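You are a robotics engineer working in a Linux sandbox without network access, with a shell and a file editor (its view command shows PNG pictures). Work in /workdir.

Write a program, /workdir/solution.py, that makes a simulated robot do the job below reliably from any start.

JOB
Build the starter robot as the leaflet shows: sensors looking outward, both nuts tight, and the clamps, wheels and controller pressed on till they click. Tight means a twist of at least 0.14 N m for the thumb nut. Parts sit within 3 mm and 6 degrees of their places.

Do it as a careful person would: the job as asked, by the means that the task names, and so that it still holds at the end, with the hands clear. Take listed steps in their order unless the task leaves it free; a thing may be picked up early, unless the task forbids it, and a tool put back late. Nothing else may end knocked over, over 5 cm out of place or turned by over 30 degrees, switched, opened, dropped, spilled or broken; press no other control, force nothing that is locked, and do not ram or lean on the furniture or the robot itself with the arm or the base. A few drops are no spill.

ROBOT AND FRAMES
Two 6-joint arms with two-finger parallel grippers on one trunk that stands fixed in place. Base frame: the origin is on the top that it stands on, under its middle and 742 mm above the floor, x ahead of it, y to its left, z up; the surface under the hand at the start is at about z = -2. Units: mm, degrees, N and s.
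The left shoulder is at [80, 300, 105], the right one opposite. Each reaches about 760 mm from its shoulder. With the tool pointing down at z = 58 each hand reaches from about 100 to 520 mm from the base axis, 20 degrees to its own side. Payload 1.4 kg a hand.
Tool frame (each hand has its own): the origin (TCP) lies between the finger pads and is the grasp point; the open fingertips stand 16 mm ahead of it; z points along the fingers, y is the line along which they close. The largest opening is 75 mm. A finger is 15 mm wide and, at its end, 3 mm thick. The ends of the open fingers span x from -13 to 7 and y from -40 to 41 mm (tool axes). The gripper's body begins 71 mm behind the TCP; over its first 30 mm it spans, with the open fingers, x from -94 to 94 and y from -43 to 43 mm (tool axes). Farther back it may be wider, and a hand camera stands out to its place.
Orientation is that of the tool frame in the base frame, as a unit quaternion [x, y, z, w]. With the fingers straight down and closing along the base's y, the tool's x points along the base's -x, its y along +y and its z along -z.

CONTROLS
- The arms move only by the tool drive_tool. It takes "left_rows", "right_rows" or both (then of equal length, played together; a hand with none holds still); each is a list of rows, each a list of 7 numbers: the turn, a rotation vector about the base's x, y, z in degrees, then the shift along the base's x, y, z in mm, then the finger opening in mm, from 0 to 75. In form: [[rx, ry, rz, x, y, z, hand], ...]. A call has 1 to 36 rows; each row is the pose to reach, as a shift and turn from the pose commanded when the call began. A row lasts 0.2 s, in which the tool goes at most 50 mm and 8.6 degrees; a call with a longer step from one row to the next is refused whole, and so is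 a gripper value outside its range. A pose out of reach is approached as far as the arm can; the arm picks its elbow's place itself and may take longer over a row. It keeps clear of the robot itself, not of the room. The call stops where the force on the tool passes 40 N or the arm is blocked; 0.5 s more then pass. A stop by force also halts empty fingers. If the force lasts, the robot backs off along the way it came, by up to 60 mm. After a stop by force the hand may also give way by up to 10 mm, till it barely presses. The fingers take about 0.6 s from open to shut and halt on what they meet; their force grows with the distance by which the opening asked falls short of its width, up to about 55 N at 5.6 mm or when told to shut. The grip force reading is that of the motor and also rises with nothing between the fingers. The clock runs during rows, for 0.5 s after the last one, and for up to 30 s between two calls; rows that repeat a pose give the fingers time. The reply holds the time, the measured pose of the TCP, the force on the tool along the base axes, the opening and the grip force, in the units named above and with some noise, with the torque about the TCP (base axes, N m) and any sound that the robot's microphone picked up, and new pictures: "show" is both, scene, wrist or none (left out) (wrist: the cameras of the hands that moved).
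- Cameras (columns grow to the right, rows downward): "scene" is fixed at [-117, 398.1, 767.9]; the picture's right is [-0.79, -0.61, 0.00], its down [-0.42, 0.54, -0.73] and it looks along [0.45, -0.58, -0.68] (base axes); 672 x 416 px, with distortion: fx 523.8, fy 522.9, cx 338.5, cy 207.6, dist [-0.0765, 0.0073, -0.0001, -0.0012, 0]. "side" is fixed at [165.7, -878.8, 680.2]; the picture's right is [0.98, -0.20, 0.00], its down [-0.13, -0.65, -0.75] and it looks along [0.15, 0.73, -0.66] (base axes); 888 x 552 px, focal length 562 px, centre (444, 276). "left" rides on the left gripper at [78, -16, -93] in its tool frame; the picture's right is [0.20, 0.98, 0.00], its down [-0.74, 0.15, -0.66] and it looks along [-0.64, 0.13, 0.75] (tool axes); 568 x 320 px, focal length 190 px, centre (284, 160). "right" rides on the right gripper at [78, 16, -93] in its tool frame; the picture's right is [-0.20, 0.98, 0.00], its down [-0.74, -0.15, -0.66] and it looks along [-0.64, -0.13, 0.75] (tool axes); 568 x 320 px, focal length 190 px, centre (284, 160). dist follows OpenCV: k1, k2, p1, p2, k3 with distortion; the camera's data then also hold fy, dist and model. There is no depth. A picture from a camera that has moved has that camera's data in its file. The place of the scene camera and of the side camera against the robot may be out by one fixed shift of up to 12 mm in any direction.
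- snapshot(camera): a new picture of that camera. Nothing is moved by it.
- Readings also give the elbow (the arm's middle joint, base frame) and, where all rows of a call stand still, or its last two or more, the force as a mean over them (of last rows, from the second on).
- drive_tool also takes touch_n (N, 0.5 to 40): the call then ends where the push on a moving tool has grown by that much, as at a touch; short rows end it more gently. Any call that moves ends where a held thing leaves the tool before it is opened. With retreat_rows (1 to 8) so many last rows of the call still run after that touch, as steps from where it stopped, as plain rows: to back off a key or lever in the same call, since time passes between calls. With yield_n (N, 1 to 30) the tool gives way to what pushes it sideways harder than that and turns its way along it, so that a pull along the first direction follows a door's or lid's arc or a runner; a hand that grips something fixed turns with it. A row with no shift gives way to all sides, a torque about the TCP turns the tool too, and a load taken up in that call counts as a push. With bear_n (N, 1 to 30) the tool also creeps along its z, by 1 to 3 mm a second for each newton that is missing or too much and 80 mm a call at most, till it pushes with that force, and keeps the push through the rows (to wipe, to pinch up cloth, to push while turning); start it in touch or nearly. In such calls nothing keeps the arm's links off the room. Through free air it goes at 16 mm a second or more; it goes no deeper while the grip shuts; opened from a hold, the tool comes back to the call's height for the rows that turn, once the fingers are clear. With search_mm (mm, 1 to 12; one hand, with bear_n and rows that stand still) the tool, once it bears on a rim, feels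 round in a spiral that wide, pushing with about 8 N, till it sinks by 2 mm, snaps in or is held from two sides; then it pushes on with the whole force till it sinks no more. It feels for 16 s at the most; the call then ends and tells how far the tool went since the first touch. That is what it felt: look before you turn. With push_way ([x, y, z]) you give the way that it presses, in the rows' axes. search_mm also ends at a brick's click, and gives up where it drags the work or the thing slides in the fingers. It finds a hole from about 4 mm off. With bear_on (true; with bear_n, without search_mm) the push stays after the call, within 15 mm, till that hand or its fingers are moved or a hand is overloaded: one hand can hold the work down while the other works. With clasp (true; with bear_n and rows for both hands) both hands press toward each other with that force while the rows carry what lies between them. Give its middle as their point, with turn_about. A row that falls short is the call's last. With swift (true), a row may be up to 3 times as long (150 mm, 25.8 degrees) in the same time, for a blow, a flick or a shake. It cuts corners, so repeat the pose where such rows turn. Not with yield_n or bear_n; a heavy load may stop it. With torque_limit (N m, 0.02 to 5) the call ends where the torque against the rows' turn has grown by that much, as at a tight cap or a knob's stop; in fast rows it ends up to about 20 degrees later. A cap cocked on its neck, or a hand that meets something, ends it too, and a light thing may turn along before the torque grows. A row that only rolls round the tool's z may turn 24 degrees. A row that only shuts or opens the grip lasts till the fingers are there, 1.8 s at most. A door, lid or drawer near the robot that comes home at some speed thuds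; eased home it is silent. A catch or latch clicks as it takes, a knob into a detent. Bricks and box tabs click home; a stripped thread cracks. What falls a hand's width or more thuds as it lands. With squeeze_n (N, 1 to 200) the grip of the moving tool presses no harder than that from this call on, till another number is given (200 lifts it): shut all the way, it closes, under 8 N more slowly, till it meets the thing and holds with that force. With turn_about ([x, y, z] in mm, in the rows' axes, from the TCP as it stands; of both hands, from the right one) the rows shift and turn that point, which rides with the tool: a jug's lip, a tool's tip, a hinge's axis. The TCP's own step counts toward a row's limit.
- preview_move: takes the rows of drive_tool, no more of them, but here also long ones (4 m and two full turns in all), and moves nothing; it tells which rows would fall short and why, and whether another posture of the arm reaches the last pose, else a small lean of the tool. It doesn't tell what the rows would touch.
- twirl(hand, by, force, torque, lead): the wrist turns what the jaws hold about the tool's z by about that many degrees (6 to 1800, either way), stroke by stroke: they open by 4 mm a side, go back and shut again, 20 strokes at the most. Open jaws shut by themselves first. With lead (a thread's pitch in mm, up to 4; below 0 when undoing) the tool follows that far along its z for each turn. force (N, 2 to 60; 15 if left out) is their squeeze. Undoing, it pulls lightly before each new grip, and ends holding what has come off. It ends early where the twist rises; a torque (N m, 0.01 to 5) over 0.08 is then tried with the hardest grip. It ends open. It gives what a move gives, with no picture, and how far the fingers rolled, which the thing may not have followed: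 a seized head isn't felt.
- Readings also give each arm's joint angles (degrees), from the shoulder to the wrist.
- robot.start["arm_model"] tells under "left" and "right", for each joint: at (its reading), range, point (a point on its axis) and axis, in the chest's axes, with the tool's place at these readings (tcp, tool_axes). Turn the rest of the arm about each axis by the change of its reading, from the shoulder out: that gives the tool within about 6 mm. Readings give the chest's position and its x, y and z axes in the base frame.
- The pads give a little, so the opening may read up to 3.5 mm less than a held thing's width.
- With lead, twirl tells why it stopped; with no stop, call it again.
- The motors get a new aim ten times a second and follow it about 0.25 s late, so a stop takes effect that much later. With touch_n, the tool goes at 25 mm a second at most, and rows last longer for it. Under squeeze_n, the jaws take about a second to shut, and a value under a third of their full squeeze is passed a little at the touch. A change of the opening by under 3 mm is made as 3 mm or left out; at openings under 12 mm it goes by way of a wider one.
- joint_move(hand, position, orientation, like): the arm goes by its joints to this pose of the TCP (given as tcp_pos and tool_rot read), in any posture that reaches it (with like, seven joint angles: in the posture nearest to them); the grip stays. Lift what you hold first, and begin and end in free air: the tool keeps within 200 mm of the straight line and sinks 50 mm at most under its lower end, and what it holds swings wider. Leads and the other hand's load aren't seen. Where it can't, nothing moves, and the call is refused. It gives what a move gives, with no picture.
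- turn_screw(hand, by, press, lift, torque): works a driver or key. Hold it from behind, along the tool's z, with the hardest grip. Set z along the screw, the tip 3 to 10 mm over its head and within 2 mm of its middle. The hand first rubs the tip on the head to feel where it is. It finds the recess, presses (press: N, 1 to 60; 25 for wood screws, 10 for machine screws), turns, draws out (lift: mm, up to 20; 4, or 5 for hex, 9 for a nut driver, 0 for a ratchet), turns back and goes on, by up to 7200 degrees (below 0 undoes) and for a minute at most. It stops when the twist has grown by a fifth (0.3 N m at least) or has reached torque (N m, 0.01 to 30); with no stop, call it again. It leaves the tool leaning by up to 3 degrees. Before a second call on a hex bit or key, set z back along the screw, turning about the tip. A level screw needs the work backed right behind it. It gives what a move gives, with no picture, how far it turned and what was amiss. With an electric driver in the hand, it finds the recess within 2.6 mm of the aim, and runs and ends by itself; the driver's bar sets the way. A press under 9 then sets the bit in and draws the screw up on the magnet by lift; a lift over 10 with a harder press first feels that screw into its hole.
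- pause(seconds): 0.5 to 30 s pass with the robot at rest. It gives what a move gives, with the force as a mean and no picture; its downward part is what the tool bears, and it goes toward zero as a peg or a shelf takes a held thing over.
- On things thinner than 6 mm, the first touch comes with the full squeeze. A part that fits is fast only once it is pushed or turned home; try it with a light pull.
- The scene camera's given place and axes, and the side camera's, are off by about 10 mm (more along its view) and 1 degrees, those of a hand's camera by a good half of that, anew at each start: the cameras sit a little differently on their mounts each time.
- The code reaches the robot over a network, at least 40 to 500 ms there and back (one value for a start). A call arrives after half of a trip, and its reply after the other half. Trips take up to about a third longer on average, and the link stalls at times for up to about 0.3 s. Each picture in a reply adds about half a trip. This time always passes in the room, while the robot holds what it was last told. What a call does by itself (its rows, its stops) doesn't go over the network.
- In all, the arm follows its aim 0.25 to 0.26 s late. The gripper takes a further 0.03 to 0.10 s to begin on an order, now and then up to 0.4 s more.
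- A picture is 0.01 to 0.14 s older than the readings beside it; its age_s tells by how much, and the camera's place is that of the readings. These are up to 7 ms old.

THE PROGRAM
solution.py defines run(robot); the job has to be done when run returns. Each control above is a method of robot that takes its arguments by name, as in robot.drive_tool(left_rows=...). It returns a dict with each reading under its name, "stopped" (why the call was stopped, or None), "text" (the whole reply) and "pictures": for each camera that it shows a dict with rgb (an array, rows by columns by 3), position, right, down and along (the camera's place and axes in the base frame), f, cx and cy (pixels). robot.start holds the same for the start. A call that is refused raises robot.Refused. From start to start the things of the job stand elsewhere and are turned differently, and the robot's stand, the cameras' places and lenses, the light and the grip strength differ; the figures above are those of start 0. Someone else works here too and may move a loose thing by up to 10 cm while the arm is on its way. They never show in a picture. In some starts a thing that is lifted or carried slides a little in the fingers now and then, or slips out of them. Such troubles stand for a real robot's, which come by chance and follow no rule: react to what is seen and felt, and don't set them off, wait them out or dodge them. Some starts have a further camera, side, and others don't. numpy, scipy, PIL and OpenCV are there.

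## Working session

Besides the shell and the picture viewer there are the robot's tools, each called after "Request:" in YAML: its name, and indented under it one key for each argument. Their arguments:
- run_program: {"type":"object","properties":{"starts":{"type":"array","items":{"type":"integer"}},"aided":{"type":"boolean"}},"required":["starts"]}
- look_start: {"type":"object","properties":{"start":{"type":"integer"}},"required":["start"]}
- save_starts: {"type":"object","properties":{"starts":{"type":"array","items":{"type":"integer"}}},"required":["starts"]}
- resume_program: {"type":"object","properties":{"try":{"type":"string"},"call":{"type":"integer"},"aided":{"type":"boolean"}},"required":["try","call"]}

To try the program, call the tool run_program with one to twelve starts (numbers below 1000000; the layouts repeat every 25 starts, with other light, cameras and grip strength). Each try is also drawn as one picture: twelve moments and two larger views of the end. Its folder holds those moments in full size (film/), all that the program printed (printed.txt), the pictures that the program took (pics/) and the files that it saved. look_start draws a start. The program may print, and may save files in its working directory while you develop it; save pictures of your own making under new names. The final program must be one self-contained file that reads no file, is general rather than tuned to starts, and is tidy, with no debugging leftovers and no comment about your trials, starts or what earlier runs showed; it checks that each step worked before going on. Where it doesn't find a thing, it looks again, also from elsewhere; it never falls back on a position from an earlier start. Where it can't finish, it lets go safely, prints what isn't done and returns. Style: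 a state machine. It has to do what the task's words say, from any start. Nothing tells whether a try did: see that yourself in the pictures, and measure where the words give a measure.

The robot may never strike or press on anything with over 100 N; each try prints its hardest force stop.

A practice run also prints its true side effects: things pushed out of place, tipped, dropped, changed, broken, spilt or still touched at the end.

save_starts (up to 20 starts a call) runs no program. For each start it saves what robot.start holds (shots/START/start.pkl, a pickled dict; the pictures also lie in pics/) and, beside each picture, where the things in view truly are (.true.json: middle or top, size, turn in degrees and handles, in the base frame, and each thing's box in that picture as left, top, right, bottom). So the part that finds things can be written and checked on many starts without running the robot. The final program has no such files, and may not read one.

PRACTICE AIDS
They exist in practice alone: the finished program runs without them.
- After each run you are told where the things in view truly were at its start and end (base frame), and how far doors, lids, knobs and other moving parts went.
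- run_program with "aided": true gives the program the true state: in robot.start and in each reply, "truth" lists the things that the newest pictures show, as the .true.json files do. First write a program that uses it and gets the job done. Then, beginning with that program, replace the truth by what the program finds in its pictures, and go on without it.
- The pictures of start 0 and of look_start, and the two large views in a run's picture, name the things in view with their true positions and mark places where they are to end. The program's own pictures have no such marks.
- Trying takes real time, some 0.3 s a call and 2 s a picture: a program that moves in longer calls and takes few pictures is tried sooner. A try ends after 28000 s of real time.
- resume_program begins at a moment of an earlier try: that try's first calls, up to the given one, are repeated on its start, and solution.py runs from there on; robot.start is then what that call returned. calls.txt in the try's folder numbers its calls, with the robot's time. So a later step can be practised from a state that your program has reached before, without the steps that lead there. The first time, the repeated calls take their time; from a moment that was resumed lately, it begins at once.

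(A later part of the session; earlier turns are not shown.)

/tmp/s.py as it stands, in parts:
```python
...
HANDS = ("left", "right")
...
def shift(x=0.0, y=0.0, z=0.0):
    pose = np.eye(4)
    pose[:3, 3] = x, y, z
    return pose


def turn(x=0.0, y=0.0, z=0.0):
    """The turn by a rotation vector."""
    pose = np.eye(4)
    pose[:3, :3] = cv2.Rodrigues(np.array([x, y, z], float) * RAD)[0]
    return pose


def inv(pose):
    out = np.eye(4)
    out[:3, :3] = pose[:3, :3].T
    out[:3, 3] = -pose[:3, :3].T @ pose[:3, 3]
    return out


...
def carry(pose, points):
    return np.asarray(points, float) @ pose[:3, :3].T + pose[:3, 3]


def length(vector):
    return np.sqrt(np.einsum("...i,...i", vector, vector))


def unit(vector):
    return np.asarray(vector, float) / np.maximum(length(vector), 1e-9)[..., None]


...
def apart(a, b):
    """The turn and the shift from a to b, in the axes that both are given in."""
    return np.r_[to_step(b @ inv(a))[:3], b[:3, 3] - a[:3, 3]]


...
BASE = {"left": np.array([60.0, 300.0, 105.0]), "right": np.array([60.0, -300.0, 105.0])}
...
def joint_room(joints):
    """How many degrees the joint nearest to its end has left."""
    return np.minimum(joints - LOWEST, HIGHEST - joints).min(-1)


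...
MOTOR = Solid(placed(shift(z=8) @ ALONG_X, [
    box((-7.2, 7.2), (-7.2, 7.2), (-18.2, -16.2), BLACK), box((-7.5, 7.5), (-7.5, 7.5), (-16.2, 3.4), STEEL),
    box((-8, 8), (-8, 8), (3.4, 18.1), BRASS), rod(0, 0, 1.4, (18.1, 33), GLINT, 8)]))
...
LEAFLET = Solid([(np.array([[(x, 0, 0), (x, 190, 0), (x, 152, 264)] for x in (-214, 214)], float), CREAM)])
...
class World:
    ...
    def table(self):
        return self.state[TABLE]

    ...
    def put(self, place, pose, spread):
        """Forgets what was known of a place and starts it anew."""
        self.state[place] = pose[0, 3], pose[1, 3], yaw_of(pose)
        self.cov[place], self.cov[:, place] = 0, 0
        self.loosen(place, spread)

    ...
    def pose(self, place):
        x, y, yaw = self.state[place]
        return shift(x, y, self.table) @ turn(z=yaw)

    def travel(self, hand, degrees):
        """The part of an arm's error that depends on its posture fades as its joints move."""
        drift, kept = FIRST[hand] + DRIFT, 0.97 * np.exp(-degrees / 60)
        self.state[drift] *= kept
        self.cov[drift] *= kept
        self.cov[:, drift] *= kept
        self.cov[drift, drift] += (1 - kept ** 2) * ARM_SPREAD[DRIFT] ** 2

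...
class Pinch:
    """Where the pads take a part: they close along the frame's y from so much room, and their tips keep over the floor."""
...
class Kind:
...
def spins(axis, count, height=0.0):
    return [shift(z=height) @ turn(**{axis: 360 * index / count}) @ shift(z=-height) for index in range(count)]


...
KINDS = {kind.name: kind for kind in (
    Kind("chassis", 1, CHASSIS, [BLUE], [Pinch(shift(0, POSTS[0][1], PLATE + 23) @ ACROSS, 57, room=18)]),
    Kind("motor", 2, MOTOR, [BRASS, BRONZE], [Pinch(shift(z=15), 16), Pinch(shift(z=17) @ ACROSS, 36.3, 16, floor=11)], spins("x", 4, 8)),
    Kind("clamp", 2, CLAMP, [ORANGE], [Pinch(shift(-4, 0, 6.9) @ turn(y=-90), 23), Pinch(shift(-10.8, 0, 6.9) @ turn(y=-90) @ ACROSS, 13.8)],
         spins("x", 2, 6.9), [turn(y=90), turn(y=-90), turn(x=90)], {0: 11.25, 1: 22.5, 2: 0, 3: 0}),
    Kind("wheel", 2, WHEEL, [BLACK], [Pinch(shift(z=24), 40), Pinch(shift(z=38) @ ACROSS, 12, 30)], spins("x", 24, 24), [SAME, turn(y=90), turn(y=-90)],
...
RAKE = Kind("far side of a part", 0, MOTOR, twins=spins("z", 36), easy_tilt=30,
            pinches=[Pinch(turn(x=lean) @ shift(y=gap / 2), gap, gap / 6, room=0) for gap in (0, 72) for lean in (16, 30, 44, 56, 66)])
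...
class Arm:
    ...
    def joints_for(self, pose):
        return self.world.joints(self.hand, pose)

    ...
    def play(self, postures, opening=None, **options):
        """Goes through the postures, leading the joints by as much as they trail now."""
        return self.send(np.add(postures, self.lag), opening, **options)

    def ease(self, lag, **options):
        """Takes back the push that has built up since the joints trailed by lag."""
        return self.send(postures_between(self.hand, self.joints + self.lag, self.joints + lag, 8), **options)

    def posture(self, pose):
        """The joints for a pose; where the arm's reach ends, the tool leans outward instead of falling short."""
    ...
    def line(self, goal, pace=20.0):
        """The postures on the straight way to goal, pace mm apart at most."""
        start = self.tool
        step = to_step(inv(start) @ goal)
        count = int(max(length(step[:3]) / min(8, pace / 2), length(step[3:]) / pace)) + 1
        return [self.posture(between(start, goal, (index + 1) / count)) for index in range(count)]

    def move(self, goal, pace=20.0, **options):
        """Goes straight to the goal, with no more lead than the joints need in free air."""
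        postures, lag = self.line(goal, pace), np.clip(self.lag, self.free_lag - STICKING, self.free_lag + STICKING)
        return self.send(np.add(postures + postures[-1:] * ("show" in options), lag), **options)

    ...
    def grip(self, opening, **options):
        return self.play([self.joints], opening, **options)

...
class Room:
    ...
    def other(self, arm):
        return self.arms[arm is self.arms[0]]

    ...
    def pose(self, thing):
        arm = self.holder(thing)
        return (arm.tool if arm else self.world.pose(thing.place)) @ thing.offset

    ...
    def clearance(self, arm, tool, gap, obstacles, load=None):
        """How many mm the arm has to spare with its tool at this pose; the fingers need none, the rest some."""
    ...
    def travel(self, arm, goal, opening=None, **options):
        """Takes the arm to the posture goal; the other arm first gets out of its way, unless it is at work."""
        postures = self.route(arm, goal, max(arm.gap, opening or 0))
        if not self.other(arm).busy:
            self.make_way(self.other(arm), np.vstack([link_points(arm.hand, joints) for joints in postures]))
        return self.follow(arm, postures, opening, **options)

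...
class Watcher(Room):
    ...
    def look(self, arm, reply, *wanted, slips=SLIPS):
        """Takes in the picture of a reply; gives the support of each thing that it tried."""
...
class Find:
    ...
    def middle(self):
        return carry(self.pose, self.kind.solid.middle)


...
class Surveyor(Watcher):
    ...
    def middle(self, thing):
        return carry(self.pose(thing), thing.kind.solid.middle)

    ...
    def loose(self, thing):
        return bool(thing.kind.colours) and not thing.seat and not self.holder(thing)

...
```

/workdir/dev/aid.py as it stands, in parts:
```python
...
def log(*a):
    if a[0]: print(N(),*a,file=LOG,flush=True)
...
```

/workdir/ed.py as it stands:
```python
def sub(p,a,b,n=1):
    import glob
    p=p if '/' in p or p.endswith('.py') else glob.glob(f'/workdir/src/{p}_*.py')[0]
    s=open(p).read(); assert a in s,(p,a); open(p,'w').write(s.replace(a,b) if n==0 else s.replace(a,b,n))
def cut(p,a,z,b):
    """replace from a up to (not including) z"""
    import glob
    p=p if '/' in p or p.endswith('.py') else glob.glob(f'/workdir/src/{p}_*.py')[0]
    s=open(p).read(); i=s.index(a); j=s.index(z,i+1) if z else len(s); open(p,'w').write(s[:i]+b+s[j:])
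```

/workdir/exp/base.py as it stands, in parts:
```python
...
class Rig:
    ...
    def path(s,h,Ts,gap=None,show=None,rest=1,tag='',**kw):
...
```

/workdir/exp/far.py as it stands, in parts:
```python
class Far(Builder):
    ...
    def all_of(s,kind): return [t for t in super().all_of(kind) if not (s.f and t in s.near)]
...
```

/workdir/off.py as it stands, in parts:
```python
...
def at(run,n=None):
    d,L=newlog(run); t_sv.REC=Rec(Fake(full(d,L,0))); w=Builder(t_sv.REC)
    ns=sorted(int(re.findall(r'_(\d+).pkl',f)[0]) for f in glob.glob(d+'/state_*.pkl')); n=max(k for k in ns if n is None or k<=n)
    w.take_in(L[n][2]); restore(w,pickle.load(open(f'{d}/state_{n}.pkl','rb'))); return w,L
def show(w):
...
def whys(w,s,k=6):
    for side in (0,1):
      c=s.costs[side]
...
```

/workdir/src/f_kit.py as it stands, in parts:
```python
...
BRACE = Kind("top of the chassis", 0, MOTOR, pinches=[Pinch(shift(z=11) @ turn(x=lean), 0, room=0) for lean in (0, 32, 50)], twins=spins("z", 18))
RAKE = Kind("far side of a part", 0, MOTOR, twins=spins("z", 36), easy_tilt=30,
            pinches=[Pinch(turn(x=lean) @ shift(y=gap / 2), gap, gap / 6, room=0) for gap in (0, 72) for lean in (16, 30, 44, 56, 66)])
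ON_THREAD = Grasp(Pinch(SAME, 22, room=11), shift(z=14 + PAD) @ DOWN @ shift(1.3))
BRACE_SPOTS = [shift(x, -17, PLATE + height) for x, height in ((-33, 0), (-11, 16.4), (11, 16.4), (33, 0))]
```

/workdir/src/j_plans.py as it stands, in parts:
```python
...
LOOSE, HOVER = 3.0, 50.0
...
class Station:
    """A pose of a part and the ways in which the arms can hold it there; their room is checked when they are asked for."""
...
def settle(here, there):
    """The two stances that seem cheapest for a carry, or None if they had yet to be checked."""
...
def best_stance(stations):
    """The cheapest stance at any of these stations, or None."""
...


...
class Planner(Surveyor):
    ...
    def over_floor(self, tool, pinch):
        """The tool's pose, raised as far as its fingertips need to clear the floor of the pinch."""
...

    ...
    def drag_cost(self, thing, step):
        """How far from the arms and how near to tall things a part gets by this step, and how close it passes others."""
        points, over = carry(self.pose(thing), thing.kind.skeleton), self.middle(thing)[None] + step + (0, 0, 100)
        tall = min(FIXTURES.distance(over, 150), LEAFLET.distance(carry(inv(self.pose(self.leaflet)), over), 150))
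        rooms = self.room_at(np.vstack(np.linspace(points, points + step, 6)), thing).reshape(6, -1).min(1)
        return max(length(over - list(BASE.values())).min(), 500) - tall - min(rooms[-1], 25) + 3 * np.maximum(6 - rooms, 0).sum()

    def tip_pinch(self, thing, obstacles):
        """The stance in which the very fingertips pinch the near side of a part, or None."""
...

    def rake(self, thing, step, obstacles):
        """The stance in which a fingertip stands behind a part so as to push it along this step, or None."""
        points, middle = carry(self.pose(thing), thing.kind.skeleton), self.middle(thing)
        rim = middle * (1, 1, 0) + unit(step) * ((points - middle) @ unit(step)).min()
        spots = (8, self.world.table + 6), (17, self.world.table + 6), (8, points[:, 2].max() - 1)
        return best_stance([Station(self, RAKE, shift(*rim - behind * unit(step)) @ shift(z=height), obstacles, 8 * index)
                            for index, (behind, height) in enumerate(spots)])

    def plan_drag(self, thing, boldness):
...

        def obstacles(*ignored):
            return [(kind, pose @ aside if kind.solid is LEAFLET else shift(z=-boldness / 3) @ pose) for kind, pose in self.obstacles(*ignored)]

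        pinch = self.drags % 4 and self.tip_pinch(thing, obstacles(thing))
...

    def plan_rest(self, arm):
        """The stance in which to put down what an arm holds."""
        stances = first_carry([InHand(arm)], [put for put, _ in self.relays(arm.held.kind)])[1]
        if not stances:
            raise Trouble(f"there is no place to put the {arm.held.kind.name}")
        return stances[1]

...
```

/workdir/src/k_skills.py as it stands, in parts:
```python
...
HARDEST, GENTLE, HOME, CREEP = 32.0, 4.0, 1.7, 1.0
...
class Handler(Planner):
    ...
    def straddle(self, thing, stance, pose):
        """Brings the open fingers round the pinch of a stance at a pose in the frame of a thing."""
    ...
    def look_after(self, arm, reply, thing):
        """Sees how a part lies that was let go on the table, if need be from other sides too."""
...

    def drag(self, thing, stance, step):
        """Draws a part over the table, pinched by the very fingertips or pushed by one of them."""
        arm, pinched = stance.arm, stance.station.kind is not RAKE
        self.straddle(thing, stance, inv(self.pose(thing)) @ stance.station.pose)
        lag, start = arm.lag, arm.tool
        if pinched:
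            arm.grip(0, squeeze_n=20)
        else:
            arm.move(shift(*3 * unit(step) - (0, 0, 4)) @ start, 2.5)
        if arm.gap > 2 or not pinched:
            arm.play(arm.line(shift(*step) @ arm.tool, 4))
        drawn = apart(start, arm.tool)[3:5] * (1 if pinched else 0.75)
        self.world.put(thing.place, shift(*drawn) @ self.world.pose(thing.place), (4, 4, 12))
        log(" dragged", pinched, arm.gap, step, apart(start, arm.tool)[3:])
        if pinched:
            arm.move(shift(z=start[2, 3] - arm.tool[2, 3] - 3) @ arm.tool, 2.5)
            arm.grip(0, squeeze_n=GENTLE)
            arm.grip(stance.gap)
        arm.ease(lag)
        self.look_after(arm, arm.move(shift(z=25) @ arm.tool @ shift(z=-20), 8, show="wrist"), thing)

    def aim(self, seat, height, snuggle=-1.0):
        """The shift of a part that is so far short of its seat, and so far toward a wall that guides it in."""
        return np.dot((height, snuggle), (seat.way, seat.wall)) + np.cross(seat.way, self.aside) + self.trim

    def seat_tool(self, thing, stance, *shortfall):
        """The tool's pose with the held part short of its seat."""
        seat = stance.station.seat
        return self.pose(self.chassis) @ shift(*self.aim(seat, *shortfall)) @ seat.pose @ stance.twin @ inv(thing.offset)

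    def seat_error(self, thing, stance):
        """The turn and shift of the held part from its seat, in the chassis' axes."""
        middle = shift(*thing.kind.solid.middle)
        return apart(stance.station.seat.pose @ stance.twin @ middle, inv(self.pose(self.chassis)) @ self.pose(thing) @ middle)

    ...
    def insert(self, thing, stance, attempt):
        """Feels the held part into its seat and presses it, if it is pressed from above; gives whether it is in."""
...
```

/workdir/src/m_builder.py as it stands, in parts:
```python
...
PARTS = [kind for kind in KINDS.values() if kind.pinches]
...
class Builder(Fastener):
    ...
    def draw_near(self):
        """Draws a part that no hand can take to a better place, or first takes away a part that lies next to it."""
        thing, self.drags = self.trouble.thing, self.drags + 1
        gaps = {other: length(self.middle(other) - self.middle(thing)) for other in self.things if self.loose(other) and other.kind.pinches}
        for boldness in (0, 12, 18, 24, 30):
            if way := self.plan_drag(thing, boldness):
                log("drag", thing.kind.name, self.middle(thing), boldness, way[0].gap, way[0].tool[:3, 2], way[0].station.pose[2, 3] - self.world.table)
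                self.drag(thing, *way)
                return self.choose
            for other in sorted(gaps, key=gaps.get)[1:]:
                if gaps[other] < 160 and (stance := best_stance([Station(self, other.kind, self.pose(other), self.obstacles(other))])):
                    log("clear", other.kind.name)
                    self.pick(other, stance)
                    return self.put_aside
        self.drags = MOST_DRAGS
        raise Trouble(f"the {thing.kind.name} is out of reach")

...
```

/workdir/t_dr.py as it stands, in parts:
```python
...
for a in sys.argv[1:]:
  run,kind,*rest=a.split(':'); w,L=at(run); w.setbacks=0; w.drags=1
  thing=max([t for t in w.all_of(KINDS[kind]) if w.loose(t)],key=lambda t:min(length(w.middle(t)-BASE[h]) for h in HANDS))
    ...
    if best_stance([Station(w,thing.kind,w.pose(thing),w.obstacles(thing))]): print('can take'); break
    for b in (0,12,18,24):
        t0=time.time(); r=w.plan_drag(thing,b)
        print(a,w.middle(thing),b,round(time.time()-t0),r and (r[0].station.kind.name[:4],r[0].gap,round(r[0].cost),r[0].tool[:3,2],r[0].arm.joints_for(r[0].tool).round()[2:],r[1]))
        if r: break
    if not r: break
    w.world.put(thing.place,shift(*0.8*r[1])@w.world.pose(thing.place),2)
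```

Request:
run_program:
  starts: [14,49,24,9]
  aided: true

```text
start 14: the program ran to its end; ended at 711 s after 127 calls; force stops 0; side effects: none; picture: runs/047_start14/film.png
truly, at the start (base frame, mm): robot chassis middle [435.0, -100.0, 23.0], turned 160.0 degrees; square motor middle [170.0, -178.0, 6.0], turned 159.0 degrees; square motor middle [234.0, -246.0, 6.0], turned 171.0 degrees; spacer middle [323.0, -42.0, 10.0], turned 74.0 degrees; spacer middle [337.0, 53.0, 10.0], turned 84.0 degrees; spacer middle [313.0, -120.0, 10.0], turned -51.0 degrees; spacer middle [688.0, -196.0, 10.0], turned -159.0 degrees; deck board middle [230.0, 33.0, 15.0], turned -35.0 degrees; yellow battery middle [187.0, -106.0, 6.0], turned -116.0 degrees; wall sensor middle [530.0, -303.0, 12.0], turned -62.0 degrees; wall sensor middle [383.0, -242.0, 12.0], turned -131.0 degrees; wall sensor middle [725.0, -73.0, 12.0], turned -45.0 degrees; motor clamp middle [413.0, 37.0, 5.0], turned -96.0 degrees; drive wheel middle [138.0, -12.0, 22.0], turned -69.0 degrees; thumb nut middle [325.0, -250.0, 6.0], turned -108.0 degrees; motor clamp middle [282.0, -339.0, 5.0], turned -52.0 degrees
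truly, at the end (base frame, mm): robot chassis middle [435.0, -100.0, 23.0], turned 160.0 degrees; square motor middle [170.0, -178.0, 6.0], turned 159.0 degrees; square motor middle [234.0, -246.0, 6.0], turned 171.0 degrees; spacer middle [323.0, -42.0, 10.0], turned 74.0 degrees; spacer middle [337.0, 53.0, 10.0], turned 84.0 degrees; spacer middle [313.0, -120.0, 10.0], turned -51.0 degrees; spacer middle [466.0, -352.0, 10.0], turned -161.0 degrees; deck board middle [230.0, 33.0, 15.0], turned -35.0 degrees; yellow battery middle [187.0, -106.0, 6.0], turned -116.0 degrees; wall sensor middle [530.0, -303.0, 12.0], turned -62.0 degrees; wall sensor middle [383.0, -242.0, 12.0], turned -131.0 degrees; wall sensor middle [725.0, -73.0, 12.0], turned -45.0 degrees; motor clamp middle [413.0, 37.0, 5.0], turned -96.0 degrees; drive wheel middle [138.0, -12.0, 22.0], turned -69.0 degrees; thumb nut middle [325.0, -250.0, 6.0], turned -108.0 degrees; motor clamp middle [282.0, -339.0, 5.0], turned -52.0 degrees

start 49: the program ran to its end; ended at 1101 s after 334 calls; force stops 0; side effects: none; picture: runs/047_start49/film.png
truly, at the start (base frame, mm): robot chassis middle [421.0, -188.0, 15.0], turned -3.0 degrees; square motor middle [521.0, -76.0, -2.0], turned 22.0 degrees; square motor middle [324.0, 6.0, -2.0], turned -7.0 degrees; spacer middle [486.0, 46.0, 2.0], turned -83.0 degrees; spacer middle [380.0, -14.0, 2.0], turned -160.0 degrees; spacer middle [436.0, -15.0, 2.0], turned -101.0 degrees; spacer middle [287.0, 140.0, 2.0], turned -40.0 degrees; deck board middle [665.0, -222.0, 7.0], turned 144.0 degrees; yellow battery middle [718.0, -43.0, -2.0], turned -55.0 degrees; wall sensor middle [137.0, -14.0, 4.0], turned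 -85.0 degrees; wall sensor middle [436.0, -54.0, 4.0], turned 133.0 degrees; wall sensor middle [322.0, -129.0, 4.0], turned -149.0 degrees; motor clamp middle [752.0, -304.0, -3.0], turned -142.0 degrees; drive wheel middle [648.0, 9.0, 14.0], turned 163.0 degrees; thumb nut middle [584.0, -113.0, -2.0], turned 42.0 degrees; motor clamp middle [274.0, -175.0, -3.0], turned 112.0 degrees
truly, at the end (base frame, mm): robot chassis middle [421.0, -188.0, 15.0], turned -3.0 degrees; square motor middle [521.0, -76.0, -2.0], turned 22.0 degrees; square motor middle [324.0, 6.0, -2.0], turned -7.0 degrees; spacer middle [486.0, 46.0, 2.0], turned -83.0 degrees; spacer middle [380.0, -14.0, 2.0], turned -160.0 degrees; spacer middle [436.0, -15.0, 2.0], turned -101.0 degrees; spacer middle [286.0, 140.0, 2.0], turned -40.0 degrees; deck board middle [665.0, -222.0, 7.0], turned 144.0 degrees; yellow battery middle [748.0, 24.0, 12.0], turned -102.0 degrees; wall sensor middle [137.0, -14.0, 4.0], turned -85.0 degrees; wall sensor middle [436.0, -54.0, 4.0], turned 133.0 degrees; wall sensor middle [322.0, -129.0, 4.0], turned -149.0 degrees; motor clamp middle [369.0, 170.0, 0.0], turned 43.0 degrees; drive wheel middle [193.0, 73.0, 10.0], turned -91.0 degrees; thumb nut middle [584.0, -113.0, -2.0], turned 42.0 degrees; motor clamp middle [274.0, -175.0, -3.0], turned 112.0 degrees

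start 24: the program ran to its end; ended at 1593 s after 302 calls; force stops 0; side effects: none; picture: runs/047_start24/film.png
truly, at the start (base frame, mm): robot chassis middle [421.0, -188.0, 17.0], turned -3.0 degrees; square motor middle [521.0, -76.0, 0.0], turned 22.0 degrees; square motor middle [324.0, 6.0, 0.0], turned -7.0 degrees; spacer middle [486.0, 46.0, 4.0], turned -83.0 degrees; spacer middle [380.0, -14.0, 4.0], turned -160.0 degrees; spacer middle [436.0, -15.0, 4.0], turned -101.0 degrees; spacer middle [287.0, 140.0, 4.0], turned -40.0 degrees; deck board middle [665.0, -222.0, 9.0], turned 144.0 degrees; yellow battery middle [718.0, -43.0, 0.0], turned -55.0 degrees; wall sensor middle [137.0, -14.0, 6.0], turned -85.0 degrees; wall sensor middle [436.0, -54.0, 6.0], turned 133.0 degrees; wall sensor middle [322.0, -129.0, 6.0], turned -149.0 degrees; motor clamp middle [752.0, -304.0, -1.0], turned -142.0 degrees; drive wheel middle [648.0, 9.0, 16.0], turned 163.0 degrees; thumb nut middle [584.0, -113.0, 0.0], turned 42.0 degrees; motor clamp middle [274.0, -175.0, -1.0], turned 112.0 degrees
truly, at the end (base frame, mm): robot chassis middle [421.0, -188.0, 17.0], turned -3.0 degrees; square motor middle [521.0, -76.0, 0.0], turned 22.0 degrees; square motor middle [324.0, 6.0, 0.0], turned -7.0 degrees; spacer middle [486.0, 46.0, 4.0], turned -83.0 degrees; spacer middle [380.0, -14.0, 4.0], turned -160.0 degrees; spacer middle [436.0, -15.0, 4.0], turned -101.0 degrees; spacer middle [287.0, 140.0, 4.0], turned -40.0 degrees; deck board middle [665.0, -222.0, 9.0], turned 144.0 degrees; yellow battery middle [687.0, 8.0, 0.0], turned -77.0 degrees; wall sensor middle [137.0, -14.0, 6.0], turned -85.0 degrees; wall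 sensor middle [436.0, -54.0, 6.0], turned 133.0 degrees; wall sensor middle [322.0, -129.0, 6.0], turned -149.0 degrees; motor clamp middle [792.0, -355.0, -1.0], turned -154.0 degrees; drive wheel middle [368.0, 176.0, 12.0], turned -135.0 degrees; thumb nut middle [584.0, -113.0, 0.0], turned 42.0 degrees; motor clamp middle [274.0, -175.0, -1.0], turned 112.0 degrees

start 9: the program ran to its end; ended at 616 s after 216 calls; force stops 0; side effects: none; picture: runs/047_start9/film.png
truly, at the start (base frame, mm): robot chassis middle [549.0, -49.0, 24.0], turned -8.0 degrees; square motor middle [670.0, 39.0, 8.0], turned -18.0 degrees; square motor middle [436.0, 34.0, 8.0], turned -26.0 degrees; spacer middle [806.0, -210.0, 12.0], turned -41.0 degrees; spacer middle [157.0, -203.0, 12.0], turned 145.0 degrees; spacer middle [378.0, -35.0, 12.0], turned 30.0 degrees; spacer middle [465.0, -180.0, 12.0], turned -130.0 degrees; deck board middle [694.0, -159.0, 17.0], turned -176.0 degrees; yellow battery middle [587.0, -166.0, 7.0], turned 32.0 degrees; wall sensor middle [533.0, -169.0, 14.0], turned -126.0 degrees; wall sensor middle [417.0, -69.0, 14.0], turned 159.0 degrees; wall sensor middle [540.0, 155.0, 14.0], turned 109.0 degrees; motor clamp middle [564.0, 98.0, 7.0], turned 129.0 degrees; drive wheel middle [750.0, 111.0, 24.0], turned -160.0 degrees; thumb nut middle [220.0, -7.0, 7.0], turned -118.0 degrees; motor clamp middle [689.0, -11.0, 7.0], turned -4.0 degrees
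truly, at the end (base frame, mm): robot chassis middle [237.0, 128.0, 24.0], turned 0.0 degrees; square motor middle [442.0, 199.0, 8.0], turned 0.0 degrees; square motor middle [436.0, 34.0, 8.0], turned -26.0 degrees; spacer middle [806.0, -210.0, 12.0], turned -41.0 degrees; spacer middle [157.0, -203.0, 12.0], turned 145.0 degrees; spacer middle [378.0, -35.0, 12.0], turned 30.0 degrees; spacer middle [465.0, -180.0, 12.0], turned -130.0 degrees; deck board middle [694.0, -159.0, 17.0], turned -176.0 degrees; yellow battery middle [587.0, -166.0, 7.0], turned 32.0 degrees; wall sensor middle [533.0, -169.0, 14.0], turned -126.0 degrees; wall sensor middle [417.0, -69.0, 14.0], turned 159.0 degrees; wall sensor middle [540.0, 155.0, 14.0], turned 109.0 degrees; motor clamp middle [564.0, 98.0, 7.0], turned 129.0 degrees; drive wheel middle [335.0, 245.0, 20.0], turned -89.0 degrees; thumb nut middle [220.0, -7.0, 7.0], turned -118.0 degrees; motor clamp middle [112.0, 97.0, 9.0], turned -180.0 degrees
```

```bash
cd /workdir && for s in 14 49 24 9; do echo == $s; grep -v "leaflet \[\|release\| set \|picked" runs/047_start$s/dbg.txt | sed -E "s/\[\('.*, (\('[a-z_]+', [0-9]+\), \('[a-z_]+', [0-9]+\))\]/\1/" | cut -c1-150 | uniq -f1 | head -48; done
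```

```text
== 14
31 TARGET sensor 697
31 TROUBLE Unhandy('no hand can take the sensor') ('choose', 2541), ('plan', 2020)
31 clear spacer
53 TROUBLE Unhandy('no hand can take the sensor') ('choose', 2541), ('plan', 2020)
53 clear nut
74  looking after nut
75 TROUBLE Unhandy('no hand can take the sensor') ('choose', 2541), ('plan', 2020)
75 drag sensor [723.2 -70.1  11.1] 18 0 [ 0.7  0.6 -0.4] 27.0
76 TROUBLE Lost('the sensor is not where it was') ('straddle', 2057), ('watch', 2047)
84 TROUBLE Unhandy('no hand can take the sensor') ('choose', 2541), ('plan', 2020)
84 drag sensor [721.9 -69.9  11.2] 18 0 [ 0.6  0.7 -0.4] 26.999999999999996
86 TROUBLE Lost('the sensor is not where it was') ('straddle', 2057), ('watch', 2047)
91 TROUBLE Unhandy('no hand can take the sensor') ('choose', 2541), ('plan', 2020)
91 drag sensor [722.2 -71.   11.2] 18 0 [ 0.7  0.6 -0.4] 27.0
93 TROUBLE Lost('the sensor is not where it was') ('straddle', 2057), ('watch', 2047)
98 TROUBLE Unhandy('no hand can take the sensor') ('choose', 2541), ('plan', 2020)
98 drag sensor [722.  -70.5  11.2] 18 0 [ 0.6  0.7 -0.4] 27.0
101 TROUBLE Lost('the sensor is not where it was') ('straddle', 2058), ('watch', 2047)
106 TROUBLE Unhandy('no hand can take the sensor') ('choose', 2541), ('plan', 2020)
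106 drag sensor [722.9 -70.1  11.2] 18 0 [ 0.7  0.6 -0.4] 27.0
108 TROUBLE Lost('the sensor is not where it was') ('straddle', 2057), ('watch', 2047)
113 TROUBLE Unhandy('no hand can take the sensor') ('choose', 2541), ('plan', 2020)
113 drag sensor [722.4 -69.7  11.2] 18 72 [ 0.7  0.6 -0.4] 27.0
115 TROUBLE Lost('the sensor is not where it was') ('straddle', 2057), ('watch', 2047)
118 TROUBLE Unhandy('no hand can take the sensor') ('choose', 2541), ('plan', 2020)
118 drag sensor [722.8 -68.8  11.2] 18 0 [ 0.6  0.7 -0.4] 27.0
120 TROUBLE Lost('the sensor is not where it was') ('straddle', 2057), ('watch', 2047)
125 TROUBLE Unhandy('no hand can take the sensor') ('choose', 2541), ('plan', 2020)
125 drag sensor [722.7 -69.5  11.2] 18 72 [ 0.7  0.6 -0.4] 27.0
127 TROUBLE Lost('the sensor is not where it was') ('straddle', 2057), ('watch', 2047)
127 GAVE UP
== 49
46 TARGET clamp 687
46 TROUBLE Unhandy('no hand can take the clamp') ('choose', 2541), ('plan', 2020)
46 drag clamp [ 747.2 -301.4   -0.2] 24 72 [ 0.8 -0.4 -0.5] 12.8
56  dragged False 71.8 [-30.6  25.7   0. ] [-29.5  16.6  -0.8]
58  looking after clamp
60 TROUBLE Unhandy('no hand can take the clamp') ('choose', 2541), ('plan', 2020)
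60 drag clamp [ 729.1 -291.8    3.2] 12 39.353362044975825 [ 0.7 -0.2 -0.7] 18.8
68 TROUBLE Trouble('something keeps the fingers from the clamp') ('drag', 2168), ('straddle', 2062)
70 TROUBLE Unhandy('no hand can take the clamp') ('choose', 2541), ('plan', 2020)
70 drag clamp [ 729.6 -293.1    4.2] 12 40.293209998400876 [ 0.7 -0.3 -0.7] 18.8
77  dragged True 2.0 [-10.3  58.6   0. ] [ 0.5  0.7 -3.9]
82 TROUBLE Unhandy('no hand can take the clamp') ('choose', 2541), ('plan', 2020)
82 drag clamp [ 724.2 -304.5    5.9] 18 72 [ 0.8 -0.2 -0.6] 17.8
92  dragged False 71.5 [-30.6  25.7   0. ] [-28.9  23.    0.2]
94 TROUBLE Unhandy('no hand can take the clamp') ('choose', 2541), ('plan', 2020)
94 drag clamp [ 694.4 -283.5    7. ] 0 72 [ 0.7 -0.2 -0.7] 17.8
101  dragged False 71.5 [-37.6  13.7   0. ] [-39.   12.2  -6.1]
103 TROUBLE Unhandy('no hand can take the clamp') ('choose', 2541), ('plan', 2020)
103 drag clamp [ 662.  -274.3    5.6] 0 31.64733969114033 [ 0.5 -0.3 -0.8] 18.8
111  dragged True 22.7 [-45.6  38.2   0. ] [-41.4  34.5  -2.3]
116 plan clamp 147 right [ 619.5 -241.8] [291.9  75. ] [-34, -34]
138 plan clamp 104 right [288.1  74.2] [185.   0.] [34, -45]
157 plan clamp 44 left [185.6   0. ] [230.1  70.1] [-34, 34]
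178 plan clamp 10 right [237.5  79.4] [ 440.7 -153.6] [11, 11]
188 WOULD FIT clamp
198 TARGET battery 710
198 TROUBLE Unhandy('no hand can take the battery') ('choose', 2541), ('plan', 2020)
198 drag battery [716.  -29.7  -0.2] 0 72 [ 0.8  0.4 -0.4] 6.0
207  dragged False 72.2 [-37.6  13.7   0. ] [-36.4  11.7   0.2]
209 TROUBLE Unhandy('no hand can take the battery') ('choose', 2541), ('plan', 2020)
209 drag battery [699.9  -7.2  -0.1] 0 0 [ 0.7  0.1 -0.7] 6.0
217  dragged False 0.0 [-20.   34.6   0. ] [-14.2  29.6  -2.2]
219 TROUBLE Unhandy('no hand can take the battery') ('choose', 2541), ('plan', 2020)
219 drag battery [691.   18.6   0.3] 0 72 [ 0.7  0.6 -0.4] 6.0
226  dragged False 72.4 [-30.6  25.7   0. ] [-23.8  20.9   0.3]
228 TROUBLE Unhandy('no hand can take the battery') ('choose', 2541), ('plan', 2020)
228 clear wheel
250 TROUBLE Unhandy('no hand can take the battery') ('choose', 2541), ('plan', 2020)
250 drag battery [673.   40.5   0.2] 0 72 [ 0.8  0.3 -0.5] 14.0
262  dragged False 72.4 [40.  0.  0.] [43.6 -1.4  0.5]
264 TROUBLE Unhandy('no hand can take the battery') ('choose', 2541), ('plan', 2020)
264 drag battery [710.   38.1   0.5] 0 0 [ 0.6 -0.3 -0.7] 6.0
273  dragged False 0.0 [20.  34.6  0. ] [21.1 34.  -2.8]
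275 TROUBLE Unhandy('no hand can take the battery') ('choose', 2541), ('plan', 2020)
275 drag battery [730.9  65.8   0.2] 0 72 [ 0.9 -0.2 -0.4] 6.0
282 TROUBLE Lost('the battery is not where it was') ('straddle', 2060), ('watch', 2047)
333 TROUBLE Unhandy('no hand can take the battery') ('choose', 2541), ('plan', 2020)
333 drag battery [755.4  38.3   3.5] 18 72 [ 0.9 -0.  -0.4] 21.000000000000004
== 24
19 TARGET clamp 689
19 TROUBLE Unhandy('no hand can take the clamp') ('choose', 2541), ('plan', 2020)
19 drag clamp [ 749.3 -300.3    2.5] 24 72 [ 0.8 -0.4 -0.5] 6.0
24    > the right forearm leant on something, up to 6 N
27 TROUBLE Trouble('something keeps the fingers from the clamp') ('drag', 2168), ('straddle', 2062)
29 TROUBLE Unhandy('no hand can take the clamp') ('choose', 2541), ('plan', 2020)
29 drag clamp [ 757.9 -314.1    3.2] 30 72 [ 0.7 -0.6 -0.4] 12.8
30 TROUBLE Lost('the clamp is not where it was') ('straddle', 2057), ('watch', 2047)
35 TROUBLE Unhandy('no hand can take the clamp') ('choose', 2541), ('plan', 2020)
35 drag clamp [ 772.  -326.1    4.2] 30 72 [ 0.7 -0.6 -0.4] 6.0
42  dragged False 72.0 [ 14.  -24.2   0. ] [ 17.3 -23.7   0.8]
44 TROUBLE Unhandy('no hand can take the clamp') ('choose', 2541), ('plan', 2020)
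44 TROUBLE Trouble('the clamp is out of reach') [('draw_near', 2610)]
46 TROUBLE Unhandy('no hand can take the clamp') ('choose', 2541), ('plan', 2020)
48 GAVE UP
48 TARGET battery 702
48 TROUBLE Unhandy('no hand can take the battery') ('choose', 2541), ('plan', 2020)
48 drag battery [711.9 -39.    4.4] 0 72 [ 0.8  0.4 -0.4] 6.0
58  dragged False 71.9 [-37.6  13.7   0. ] [-36.7   9.7   0.9]
60 TROUBLE Unhandy('no hand can take the battery') ('choose', 2541), ('plan', 2020)
60 drag battery [693.4 -20.9   2.9] 0 0 [ 0.7  0.2 -0.7] 6.0
68  dragged False 0.0 [-20.   34.6   0. ] [-14.6  28.5  -3.4]
70 TROUBLE Unhandy('no hand can take the battery') ('choose', 2541), ('plan', 2020)
70 drag battery [685.    5.2   2.1] 0 0 [ 0.7  0.2 -0.7] 6.0
80  dragged False 0.0 [-14.   24.2   0. ] [-7.5 12.5 -0.3]
82 TROUBLE Unhandy('no hand can take the battery') ('choose', 2541), ('plan', 2020)
82 drag battery [681.7  14.    2.7] 0 72 [ 0.7  0.5 -0.5] 6.0
83 TROUBLE Lost('the battery is not where it was') ('straddle', 2057), ('watch', 2047)
97 TROUBLE Unhandy('no hand can take the battery') ('choose', 2541), ('plan', 2020)
97 drag battery [682.2  12.8   3.3] 0 72 [ 0.7  0.5 -0.5] 6.0
99 TROUBLE Lost('the battery is not where it was') ('straddle', 2057), ('watch', 2047)
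119 TROUBLE Unhandy('no hand can take the battery') ('choose', 2541), ('plan', 2020)
119 drag battery [682.5  12.6   3.7] 0 72 [ 0.7  0.6 -0.4] 6.0
122 TROUBLE Lost('the battery is not where it was') ('straddle', 2058), ('watch', 2047)
131 TROUBLE Unhandy('no hand can take the battery') ('choose', 2541), ('plan', 2020)
131 drag battery [682.7  12.4   3.5] 0 0 [ 0.7  0.2 -0.7] 6.0
134 TROUBLE Lost('the battery is not where it was') ('straddle', 2058), ('watch', 2047)
158    > left hand out of reach, approached as far as the arm can: row 24 (row 24: the arm would meet the other arm; short by 11.0 mm and 6.0 degrees)
171 TROUBLE Trouble('no battery was found') [('seek_part', 2559)]
176    > left hand out of reach, approached as far as the arm can: row 29 (row 29: the arm would meet the other arm; short by 6.0 mm and 2.0 degrees)
202 TROUBLE Trouble('no battery was found') [('seek_part', 2559)]
258 TROUBLE Unhandy('no hand can take the battery') ('choose', 2541), ('plan', 2020)
258 drag battery [683.4  14.5   2.5] 0 0 [ 0.6 -0.5 -0.7] 6.0
265  dragged False 0.0 [  4.9 -27.6   0. ] [  5.7 -29.1  -3.4]
267 TROUBLE Unhandy('no hand can take the battery') ('choose', 2541), ('plan', 2020)
267 drag battery [689.7 -11.6   2. ] 0 72 [ 0.8  0.2 -0.5] 6.0
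278  dragged False 72.5 [-20.   34.6   0. ] [-15.7  29.4  -0.2]
280 TROUBLE Unhandy('no hand can take the battery') ('choose', 2541), ('plan', 2020)
== 9
37 TARGET motor 663
37 plan motor 162 left [670.8  41.2] [577.  -24.8] [-45, -45]
50 WOULD FIT motor
59 TARGET clamp 693
59 TROUBLE Unhandy('no hand can take the clamp') ('choose', 2541), ('plan', 2020)
59 drag clamp [690.  -11.    6.8] 0 72 [ 0.8 -0.5 -0.4] 6.0
70  dragged False 71.9 [-37.6 -13.7   0. ] [-36.1 -10.5   0.2]
72 TROUBLE Unhandy('no hand can take the clamp') ('choose', 2541), ('plan', 2020)
72 clear chassis
94 TROUBLE Unhandy('no hand can take the clamp') ('choose', 2541), ('plan', 2020)
94 drag clamp [675.5 -24.    6.6] 0 39.417318818925196 [ 0.7  0.1 -0.7] 13.8
104  dragged True 22.1 [-65.1 -54.6   0. ] [-60.7 -52.6   0.1]
109 plan clamp 49 right [613.5 -76.8] [310.  25.] [-34, -23]
130 plan clamp 34 right [308.6  25. ] [335.  243.1] [22, -45]
152 plan clamp 2 left [334.2 247.1] [204.8 156.7] [0, 0]
163 WOULD FIT clamp
172 TARGET wheel 716
172 plan wheel 43 left [751.6 114.8] [335. 250.] [-23, -23]
194 plan wheel 0 left [334.8 251.8] [290.  157.6] [0, 0]
205 WOULD FIT wheel
214 TARGET spacer 754
214 TROUBLE Unhandy('no hand can take the spacer') ('choose', 2541), ('plan', 2020)
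214 TROUBLE Trouble('the spacer is out of reach') [('draw_near', 2610)]
216 TROUBLE Unhandy('no hand can take the spacer') ('choose', 2541), ('plan', 2020)
216 GAVE UP
```

```bash
cd /workdir && cat > t_tk.py <<'EOF'
from off import *
for a in sys.argv[1:]:
  run,n=a.split(':'); w,L=at(run,int(n)); w.setbacks=0; w.drags=1
  for t in w.things:
    if w.loose(t) and t.kind.pinches and t is not w.chassis:
      s=Station(w,t.kind,w.pose(t),[o for o in w.obstacles(t) if not o[0].pinches or o[0].name=='chassis'])
      if not best_stance([s]):
        print(run,t.kind.name,w.middle(t),round(min(length(w.middle(t)[:2]-BASE[h][:2]) for h in HANDS)),[int(np.isfinite(c).sum()) for c in s.costs]); whys(w,s,2)
EOF
python3 t_tk.py 047_start49:46 047_start9:37 047_start14:31; grep -n "^DECK" -A5 src/c_shapes.py | head -8
```

```text
047_start49 clamp [ 747.2 -301.4   -0.2] 687 [0, 0]
047_start49 battery [714.5 -42.    0.4] 703 [0, 0]
047_start9 battery [ 588.1 -167.2    6.7] 545 [0, 8]
1 1.3 22 [ 0.3  0.2 -0.9] 0.0 [(5.6, [('leaflet', -20.2)]), (22.0, [('leaflet', -5.3)])]
1 1.3 22 [ 0.3  0.2 -0.9] 0.0 [(5.6, [('leaflet', -20.2)]), (22.0, [('leaflet', -5.3)])]
047_start9 clamp [689.8  -9.9   6.1] 693 [0, 0]
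047_start9 spacer [ 808.5 -209.5   11.1] 754 [0, 0]
047_start14 sensor [718.7 -73.5  11.3] 697 [0, 0]
38:DECK = Solid([box((-41.9, 41.9), (-27.9, 27.9), (12, 14), JADE), prism([(-5.5, -20.2), (0, -26.8), (5.5, -20.2)], (14, 14.02), WHITE),
39-              *paired([box((4.8, 10.4), (-17.3, 17.5), (14, 21.6), BLACK), box((21.6, 32.1), (-6.8, 5.2), (14, 15.5), DARK),
40-                       rod(37.2, -2, 2.5, (14, 19.6), STEEL, 10),
41-                       *[rod(x, y - AXLE, radius, (14, top), colour, 12) for x, y in POSTS[::2]
42-                         for radius, top, colour in ((4.85, 14.02, BRONZE), (2.8, 14.04, GREY))]])])
43-NUT = Solid([rod(0, 0, 5.8, (0, 5.6), BRONZE), rod(0, 0, 11, (5.6, 15), BRASS, 20), rod(0, 0, 2.5, (15, 15.02), BLACK, 12),
--
51:DECK_STAND = Solid([rod(0, 0, 42, (0, 12), WHITE)])
```

```bash
cd /workdir && python3 - <<'EOF'
import sys; sys.path.insert(0,'/workdir')
from ed import *
cut('k','    def drag(self, thing, stance, step):','    def aim(self, seat','''    def drag(self, thing, stance, step):
        """Draws a part over the table, pinched by the very fingertips."""
        arm = stance.arm
        self.straddle(thing, stance, inv(self.pose(thing)) @ stance.station.pose)
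        lag, start = arm.lag, arm.tool
        arm.grip(0, squeeze_n=20)
        if arm.gap > 2:
            arm.play(arm.line(shift(*step) @ arm.tool, 4))
        self.world.put(thing.place, shift(*apart(start, arm.tool)[3:5]) @ self.world.pose(thing.place), (4, 4, 12))
        log(" dragged", arm.gap, step, apart(start, arm.tool)[3:])
        arm.move(shift(z=start[2, 3] - arm.tool[2, 3] - 3) @ arm.tool, 2.5)
        arm.grip(0, squeeze_n=GENTLE)
        arm.grip(stance.gap)
        arm.ease(lag)
        self.look_after(arm, arm.move(shift(z=25) @ arm.tool @ shift(z=-20), 8, show="wrist"), thing)

    def rake(self, thing, stance, step):
        """Lowers a fingertip behind a part and pushes that over the table."""
        arm, middle = stance.arm, self.middle(thing)

        def tool(up, back=0):
            return shift(*self.middle(thing) - middle + (0, 0, up)) @ self.over_floor(stance.tool, stance.grasp.pinch) @ shift(z=-back)

        self.look(arm, self.travel(arm, arm.posture(tool(15, HOVER)), stance.gap, show="wrist"), thing)
        self.look(arm, arm.move(tool(15, 25), 8, show="wrist"), thing)
        for up in (14, 0):
            arm.settle(tool(up), 2.5)
        arm.move(shift(*3 * unit(step)) @ tool(-3), 2.5)
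        arm.play(arm.line(shift(*step) @ arm.tool, 4))
        self.world.put(thing.place, shift(*0.6 * step) @ self.world.pose(thing.place), (6, 6, 15))
        log(" raked", step)
        self.look_after(arm, arm.move(shift(z=25) @ arm.tool @ shift(z=-20), 8, show="wrist"), thing)

''')
sub('j','def rake(self, thing, step, obstacles):','def tip_behind(self, thing, step, obstacles):')
sub('j','''        spots = (8, self.world.table + 6), (17, self.world.table + 6), (8, points[:, 2].max() - 1)
        return best_stance([Station(self, RAKE, shift(*rim - behind * unit(step)) @ shift(z=height), obstacles, 8 * index)
                            for index, (behind, height) in enumerate(spots)])
''','''        spots = (10, self.world.table + 6, 0), (8, points[:, 2].max() - 1, 6)
        return best_stance([Station(self, RAKE, shift(*rim - behind * unit(step)) @ shift(z=height),
                                    [*obstacles, (thing.kind, shift(z=-overlap) @ self.pose(thing))], overlap) for behind, height, overlap in spots])
''')
cut('j','''
        def obstacles(*ignored):
            return [(kind, pose @ aside''','    def plan_rest','''        obstacles = [(kind, pose @ aside if kind.solid is LEAFLET else shift(z=-boldness / 3) @ pose) for kind, pose in self.obstacles(thing)]
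        pinch = self.drags % 4 and self.tip_pinch(thing, obstacles)
        steps = [carry(turn(z=angle), (reach, 0, 0)) for angle in range(0, 360, 20) for reach in ((22, 42, 85) if pinch else (45,))]
        for step in sorted(steps, key=lambda step: self.drag_cost(thing, step))[:len(steps) // 3]:
            stance = pinch or self.tip_behind(thing, step, obstacles)
            for share in (1, 0.6) * bool(stance):
                arm, end = stance.arm, shift(*share * step) @ self.over_floor(stance.tool, stance.grasp.pinch)
                if joint_room(arm.joints_for(end)) > 3 and self.clearance(arm, end, stance.gap, obstacles) > -1:
                    return stance, share * step
        return None

''')
sub('j','''        return max(length(over - list(BASE.values())).min(), 500) - tall - min(rooms[-1], 25) + 3 * np.maximum(6 - rooms, 0).sum()''',
'''        far = np.maximum(length(over - list(BASE.values())).min() - np.array([500, 650]), 0).sum()
        return far - tall - min(rooms[-1], 25) + 3 * np.maximum(6 - rooms, 0).sum()''')
cut('f','RAKE = Kind','ON_THREAD =','''RAKE = Kind("far side of a part", 0, MOTOR, twins=spins("z", 36), easy_tilt=38,
            pinches=[Pinch(turn(x=lean) @ shift(y=gap / 2), gap, gap / 6, room=0) for gap in (0, 72) for lean in (16, 30, 44, 56, 66, 76)])
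''')
sub('m','''                self.drag(thing, *way)
''','''                (self.rake if way[0].station.kind is RAKE else self.drag)(thing, *way)
''')
sub('m','if self.loose(other) and other.kind.pinches}','if self.loose(other) and other.kind in PARTS[1:]}')
EOF
sed -i 's/(0,12,18,24)/(0,12,18,24,30)/; s/0.8\*r\[1\]/0.7*r[1]/' t_dr.py; sed -i "s/run,kind,\*rest=a.split(':'); w,L=at(run)/run,n,kind,*rest=a.split(':'); w,L=at(run,int(n))/; s/^        print(a,w.middle/        if r or b==30: print(a,w.middle/" t_dr.py; time python3 t_dr.py 047_start49:46:battery 047_start9:37:spacer:x 047_start9:37:battery 047_start49:46:clamp 047_start14:75:sensor
```

```text
047_start49:46:battery [714.5 -42.    0.4] 0 1 ('far ', 0, 8, array([ 0.8,  0.3, -0.6]), array([40., 10., -2., 91.]), array([-42.3, -15.4,   0. ]))
047_start49:46:battery [684.9 -52.8   0.4] 0 1 ('near', np.float64(57.96393895036192), 16, array([ 0.6,  0.4, -0.7]), array([ 34.,  33., -10.,  -7.]), array([-51.,   0.,   0.]))
can take
047_start9:37:spacer:x [ 808.5 -209.5   11.1] 30 2 None
047_start9:37:battery [ 588.1 -167.2    6.7] 0 1 ('near', np.float64(63.01217745069624), -7, array([ 0.4, -0.2, -0.9]), array([43., 61., 17., 42.]), array([-47.9,  17.4,   0. ]))
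047_start9:37:battery [ 554.5 -155.     6.7] 0 1 ('near', np.float64(61.85938053108097), -4, array([ 0.2, -0.1, -1. ]), array([38., 70.,  7., 31.]), array([-79.9,  29.1,   0. ]))
can take
047_start49:46:clamp [ 747.2 -301.4   -0.2] 24 2 ('far ', 72, 20, array([ 0.8, -0.4, -0.5]), array([30., 19., 24., 71.]), array([-34.5,  28.9,   0. ]))
047_start49:46:clamp [ 723.1 -281.1   -0.2] 12 1 ('near', np.float64(42.54009281959284), -1, array([ 0.7, -0.2, -0.7]), array([17., 42., 15., 18.]), array([-8.9, 50.2,  0. ]))
047_start49:46:clamp [ 716.9 -246.    -0.2] 0 2 ('far ', 72, 14, array([ 0.8,  0.2, -0.6]), array([ 37.,  24., -12.,  32.]), array([-20.7,  17.4,   0. ]))
047_start49:46:clamp [ 702.4 -233.8   -0.2] 12 2 ('far ', 0, 7, array([ 0.6, -0.3, -0.7]), array([41., 34., 21., 71.]), array([-20.7,  17.4,   0. ]))
047_start49:46:clamp [ 687.9 -221.7   -0.2] 24 8 ('far ', 0, 4, array([ 0.6,  0.1, -0.8]), array([ 22.,  46.,   0., -54.]), array([-25.4,   9.2,   0. ]))
047_start49:46:clamp [ 670.2 -215.2   -0.2] 24 7 ('far ', 72, 37, array([ 0.8, -0.4, -0.5]), array([ 51.,  10.,  43., -79.]), array([-42.3,  15.4,   0. ]))
047_start14:75:sensor [723.2 -70.1  11.1] 12 3 ('far ', 72, 16, array([ 0.8,  0.6, -0.3]), array([ 43., -10., -25., 101.]), array([-42.3, -15.4,   0. ]))
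047_start14:75:sensor [693.6 -80.8  11.1] 0 2 ('far ', 0, 9, array([ 0.6,  0.7, -0.4]), array([ 45.,   3., -36.,  72.]), array([-34.5, -28.9,   0. ]))
047_start14:75:sensor [ 669.5 -101.1   11.1] 0 2 ('far ', 0, 7, array([ 0.5,  0.4, -0.7]), array([ 36.,  35., -18.,  70.]), array([-34.5, -28.9,   0. ]))
047_start14:75:sensor [ 645.4 -121.3   11.1] 0 3 ('near', np.float64(32.161750597311766), 244, array([ 0.5,  0.4, -0.7]), array([ 58.,  30., -16., -20.]), array([-47.9, -17.4,   0. ]))
can take
real	2m43.900s
user	2m43.760s
sys	0m0.268s
```

```bash
cd /workdir && cat > t_tmp.py <<'EOF'
from off import *
for run,n in (('047_start49',46),('047_start24',19)):
  w,L=at(run,n); w.setbacks=0
  t=w.all_of(KINDS['deck'])[0]; s=Station(w,t.kind,w.pose(t),w.obstacles(t)); print(w.middle(t),t.sure,best_stance([s]) and 1); whys(w,s,3)
w,L=at('047_start9',37); w.setbacks=0; show(w)
thing=max(w.all_of(KINDS['spacer']),key=lambda t:w.middle(t)[0]); print(carry(inv(w.pose(w.leaflet)),w.middle(thing)))
for ang in (100,140,180,220,260):
   step=carry(turn(z=ang),(45,0,0)); points, middle = carry(w.pose(thing), thing.kind.skeleton), w.middle(thing)
   rim = middle * (1, 1, 0) + unit(step) * ((points - middle) @ unit(step)).min()
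   s=Station(w, RAKE, shift(*rim - 8 * unit(step)) @ shift(z=points[:, 2].max() - 1), w.obstacles(thing)); print(ang,round(w.drag_cost(thing,step)),[int(np.isfinite(c).sum()) for c in s.costs]); whys(w,s,1)
EOF
python3 t_tmp.py
```

```text
[ 662.4 -219.6    9.7] True None
1 5.1 21 [ 0.4  0.6 -0.7] 0.0 [(12.9, [('leaflet', -62.7)]), (22.0, [('leaflet', -69.3)])]
1 17.1 34.8 [ 0.6 -0.4 -0.7] 0.0 [(13.4, [('nut', -0.1)]), (22.0, [])]
[ 662.8 -219.8   12.4] True None
1 5.1 21 [ 0.4  0.6 -0.7] 0.0 [(12.9, [('leaflet', -62.9)]), (22.0, [('leaflet', -70.4)])]
1 17.1 34.8 [ 0.6 -0.4 -0.7] 0.0 [(13.4, [('nut', -0.1)]), (22.0, [])]
leaflet [563, -311] -176; wheel [384, 100] -172; spacer [379, -35] 0; motor [435, 34] 153; sensor [418, -69] 161; clamp [564, 99] -50; chassis [550, -49] -8; battery [588, -167] 33; motor [671, 41] -19; sensor [534, -170] -130?; clamp [690, -10] 176; spacer [808, -209] -1?; deck [696, -160] -176; strip [285, -62] 2; nut [255, -170] -5; nut [219, -7] -0; sensor [541, 157] 109; wheel [756, 115] 42; spacer [157, -203] -0; spacer [465, -179] -0
[-251.5   11.2   12. ]
100 379 [0, 129]
1 3.0 0 [ 0.9  0.2 -0.4] 0.0 [(0.7, [('leaflet', -63.6), ('deck', -14.3)]), (21.0, [('leaflet', -72.6), ('deck', -0.7)])]
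140 333 [0, 79]
1 3.0 0 [ 0.9  0.3 -0.4] 0.0 [(0.7, [('leaflet', -72.2), ('deck', -14.9)]), (21.0, [('leaflet', -72.2), ('deck', 1.4)])]
180 328 [0, 63]
1 3.9 0 [ 0.9  0.3 -0.4] 0.0 [(0.7, [('leaflet', -68.9), ('deck', -13.4)]), (21.0, [('leaflet', -73.8), ('deck', -0.6)])]
220 368 [0, 72]
1 3.1 0 [ 0.9  0.3 -0.4] 0.0 [(0.7, [('leaflet', -63.4), ('deck', -14.6)]), (21.0, [('leaflet', -72.9), ('deck', -0.6)])]
260 416 [0, 109]
1 3.0 0 [ 0.9  0.3 -0.4] 0.0 [(0.7, [('leaflet', -63.3), ('deck', -16.6)]), (21.0, [('leaflet', -74.9), ('deck', 1.4)])]
```

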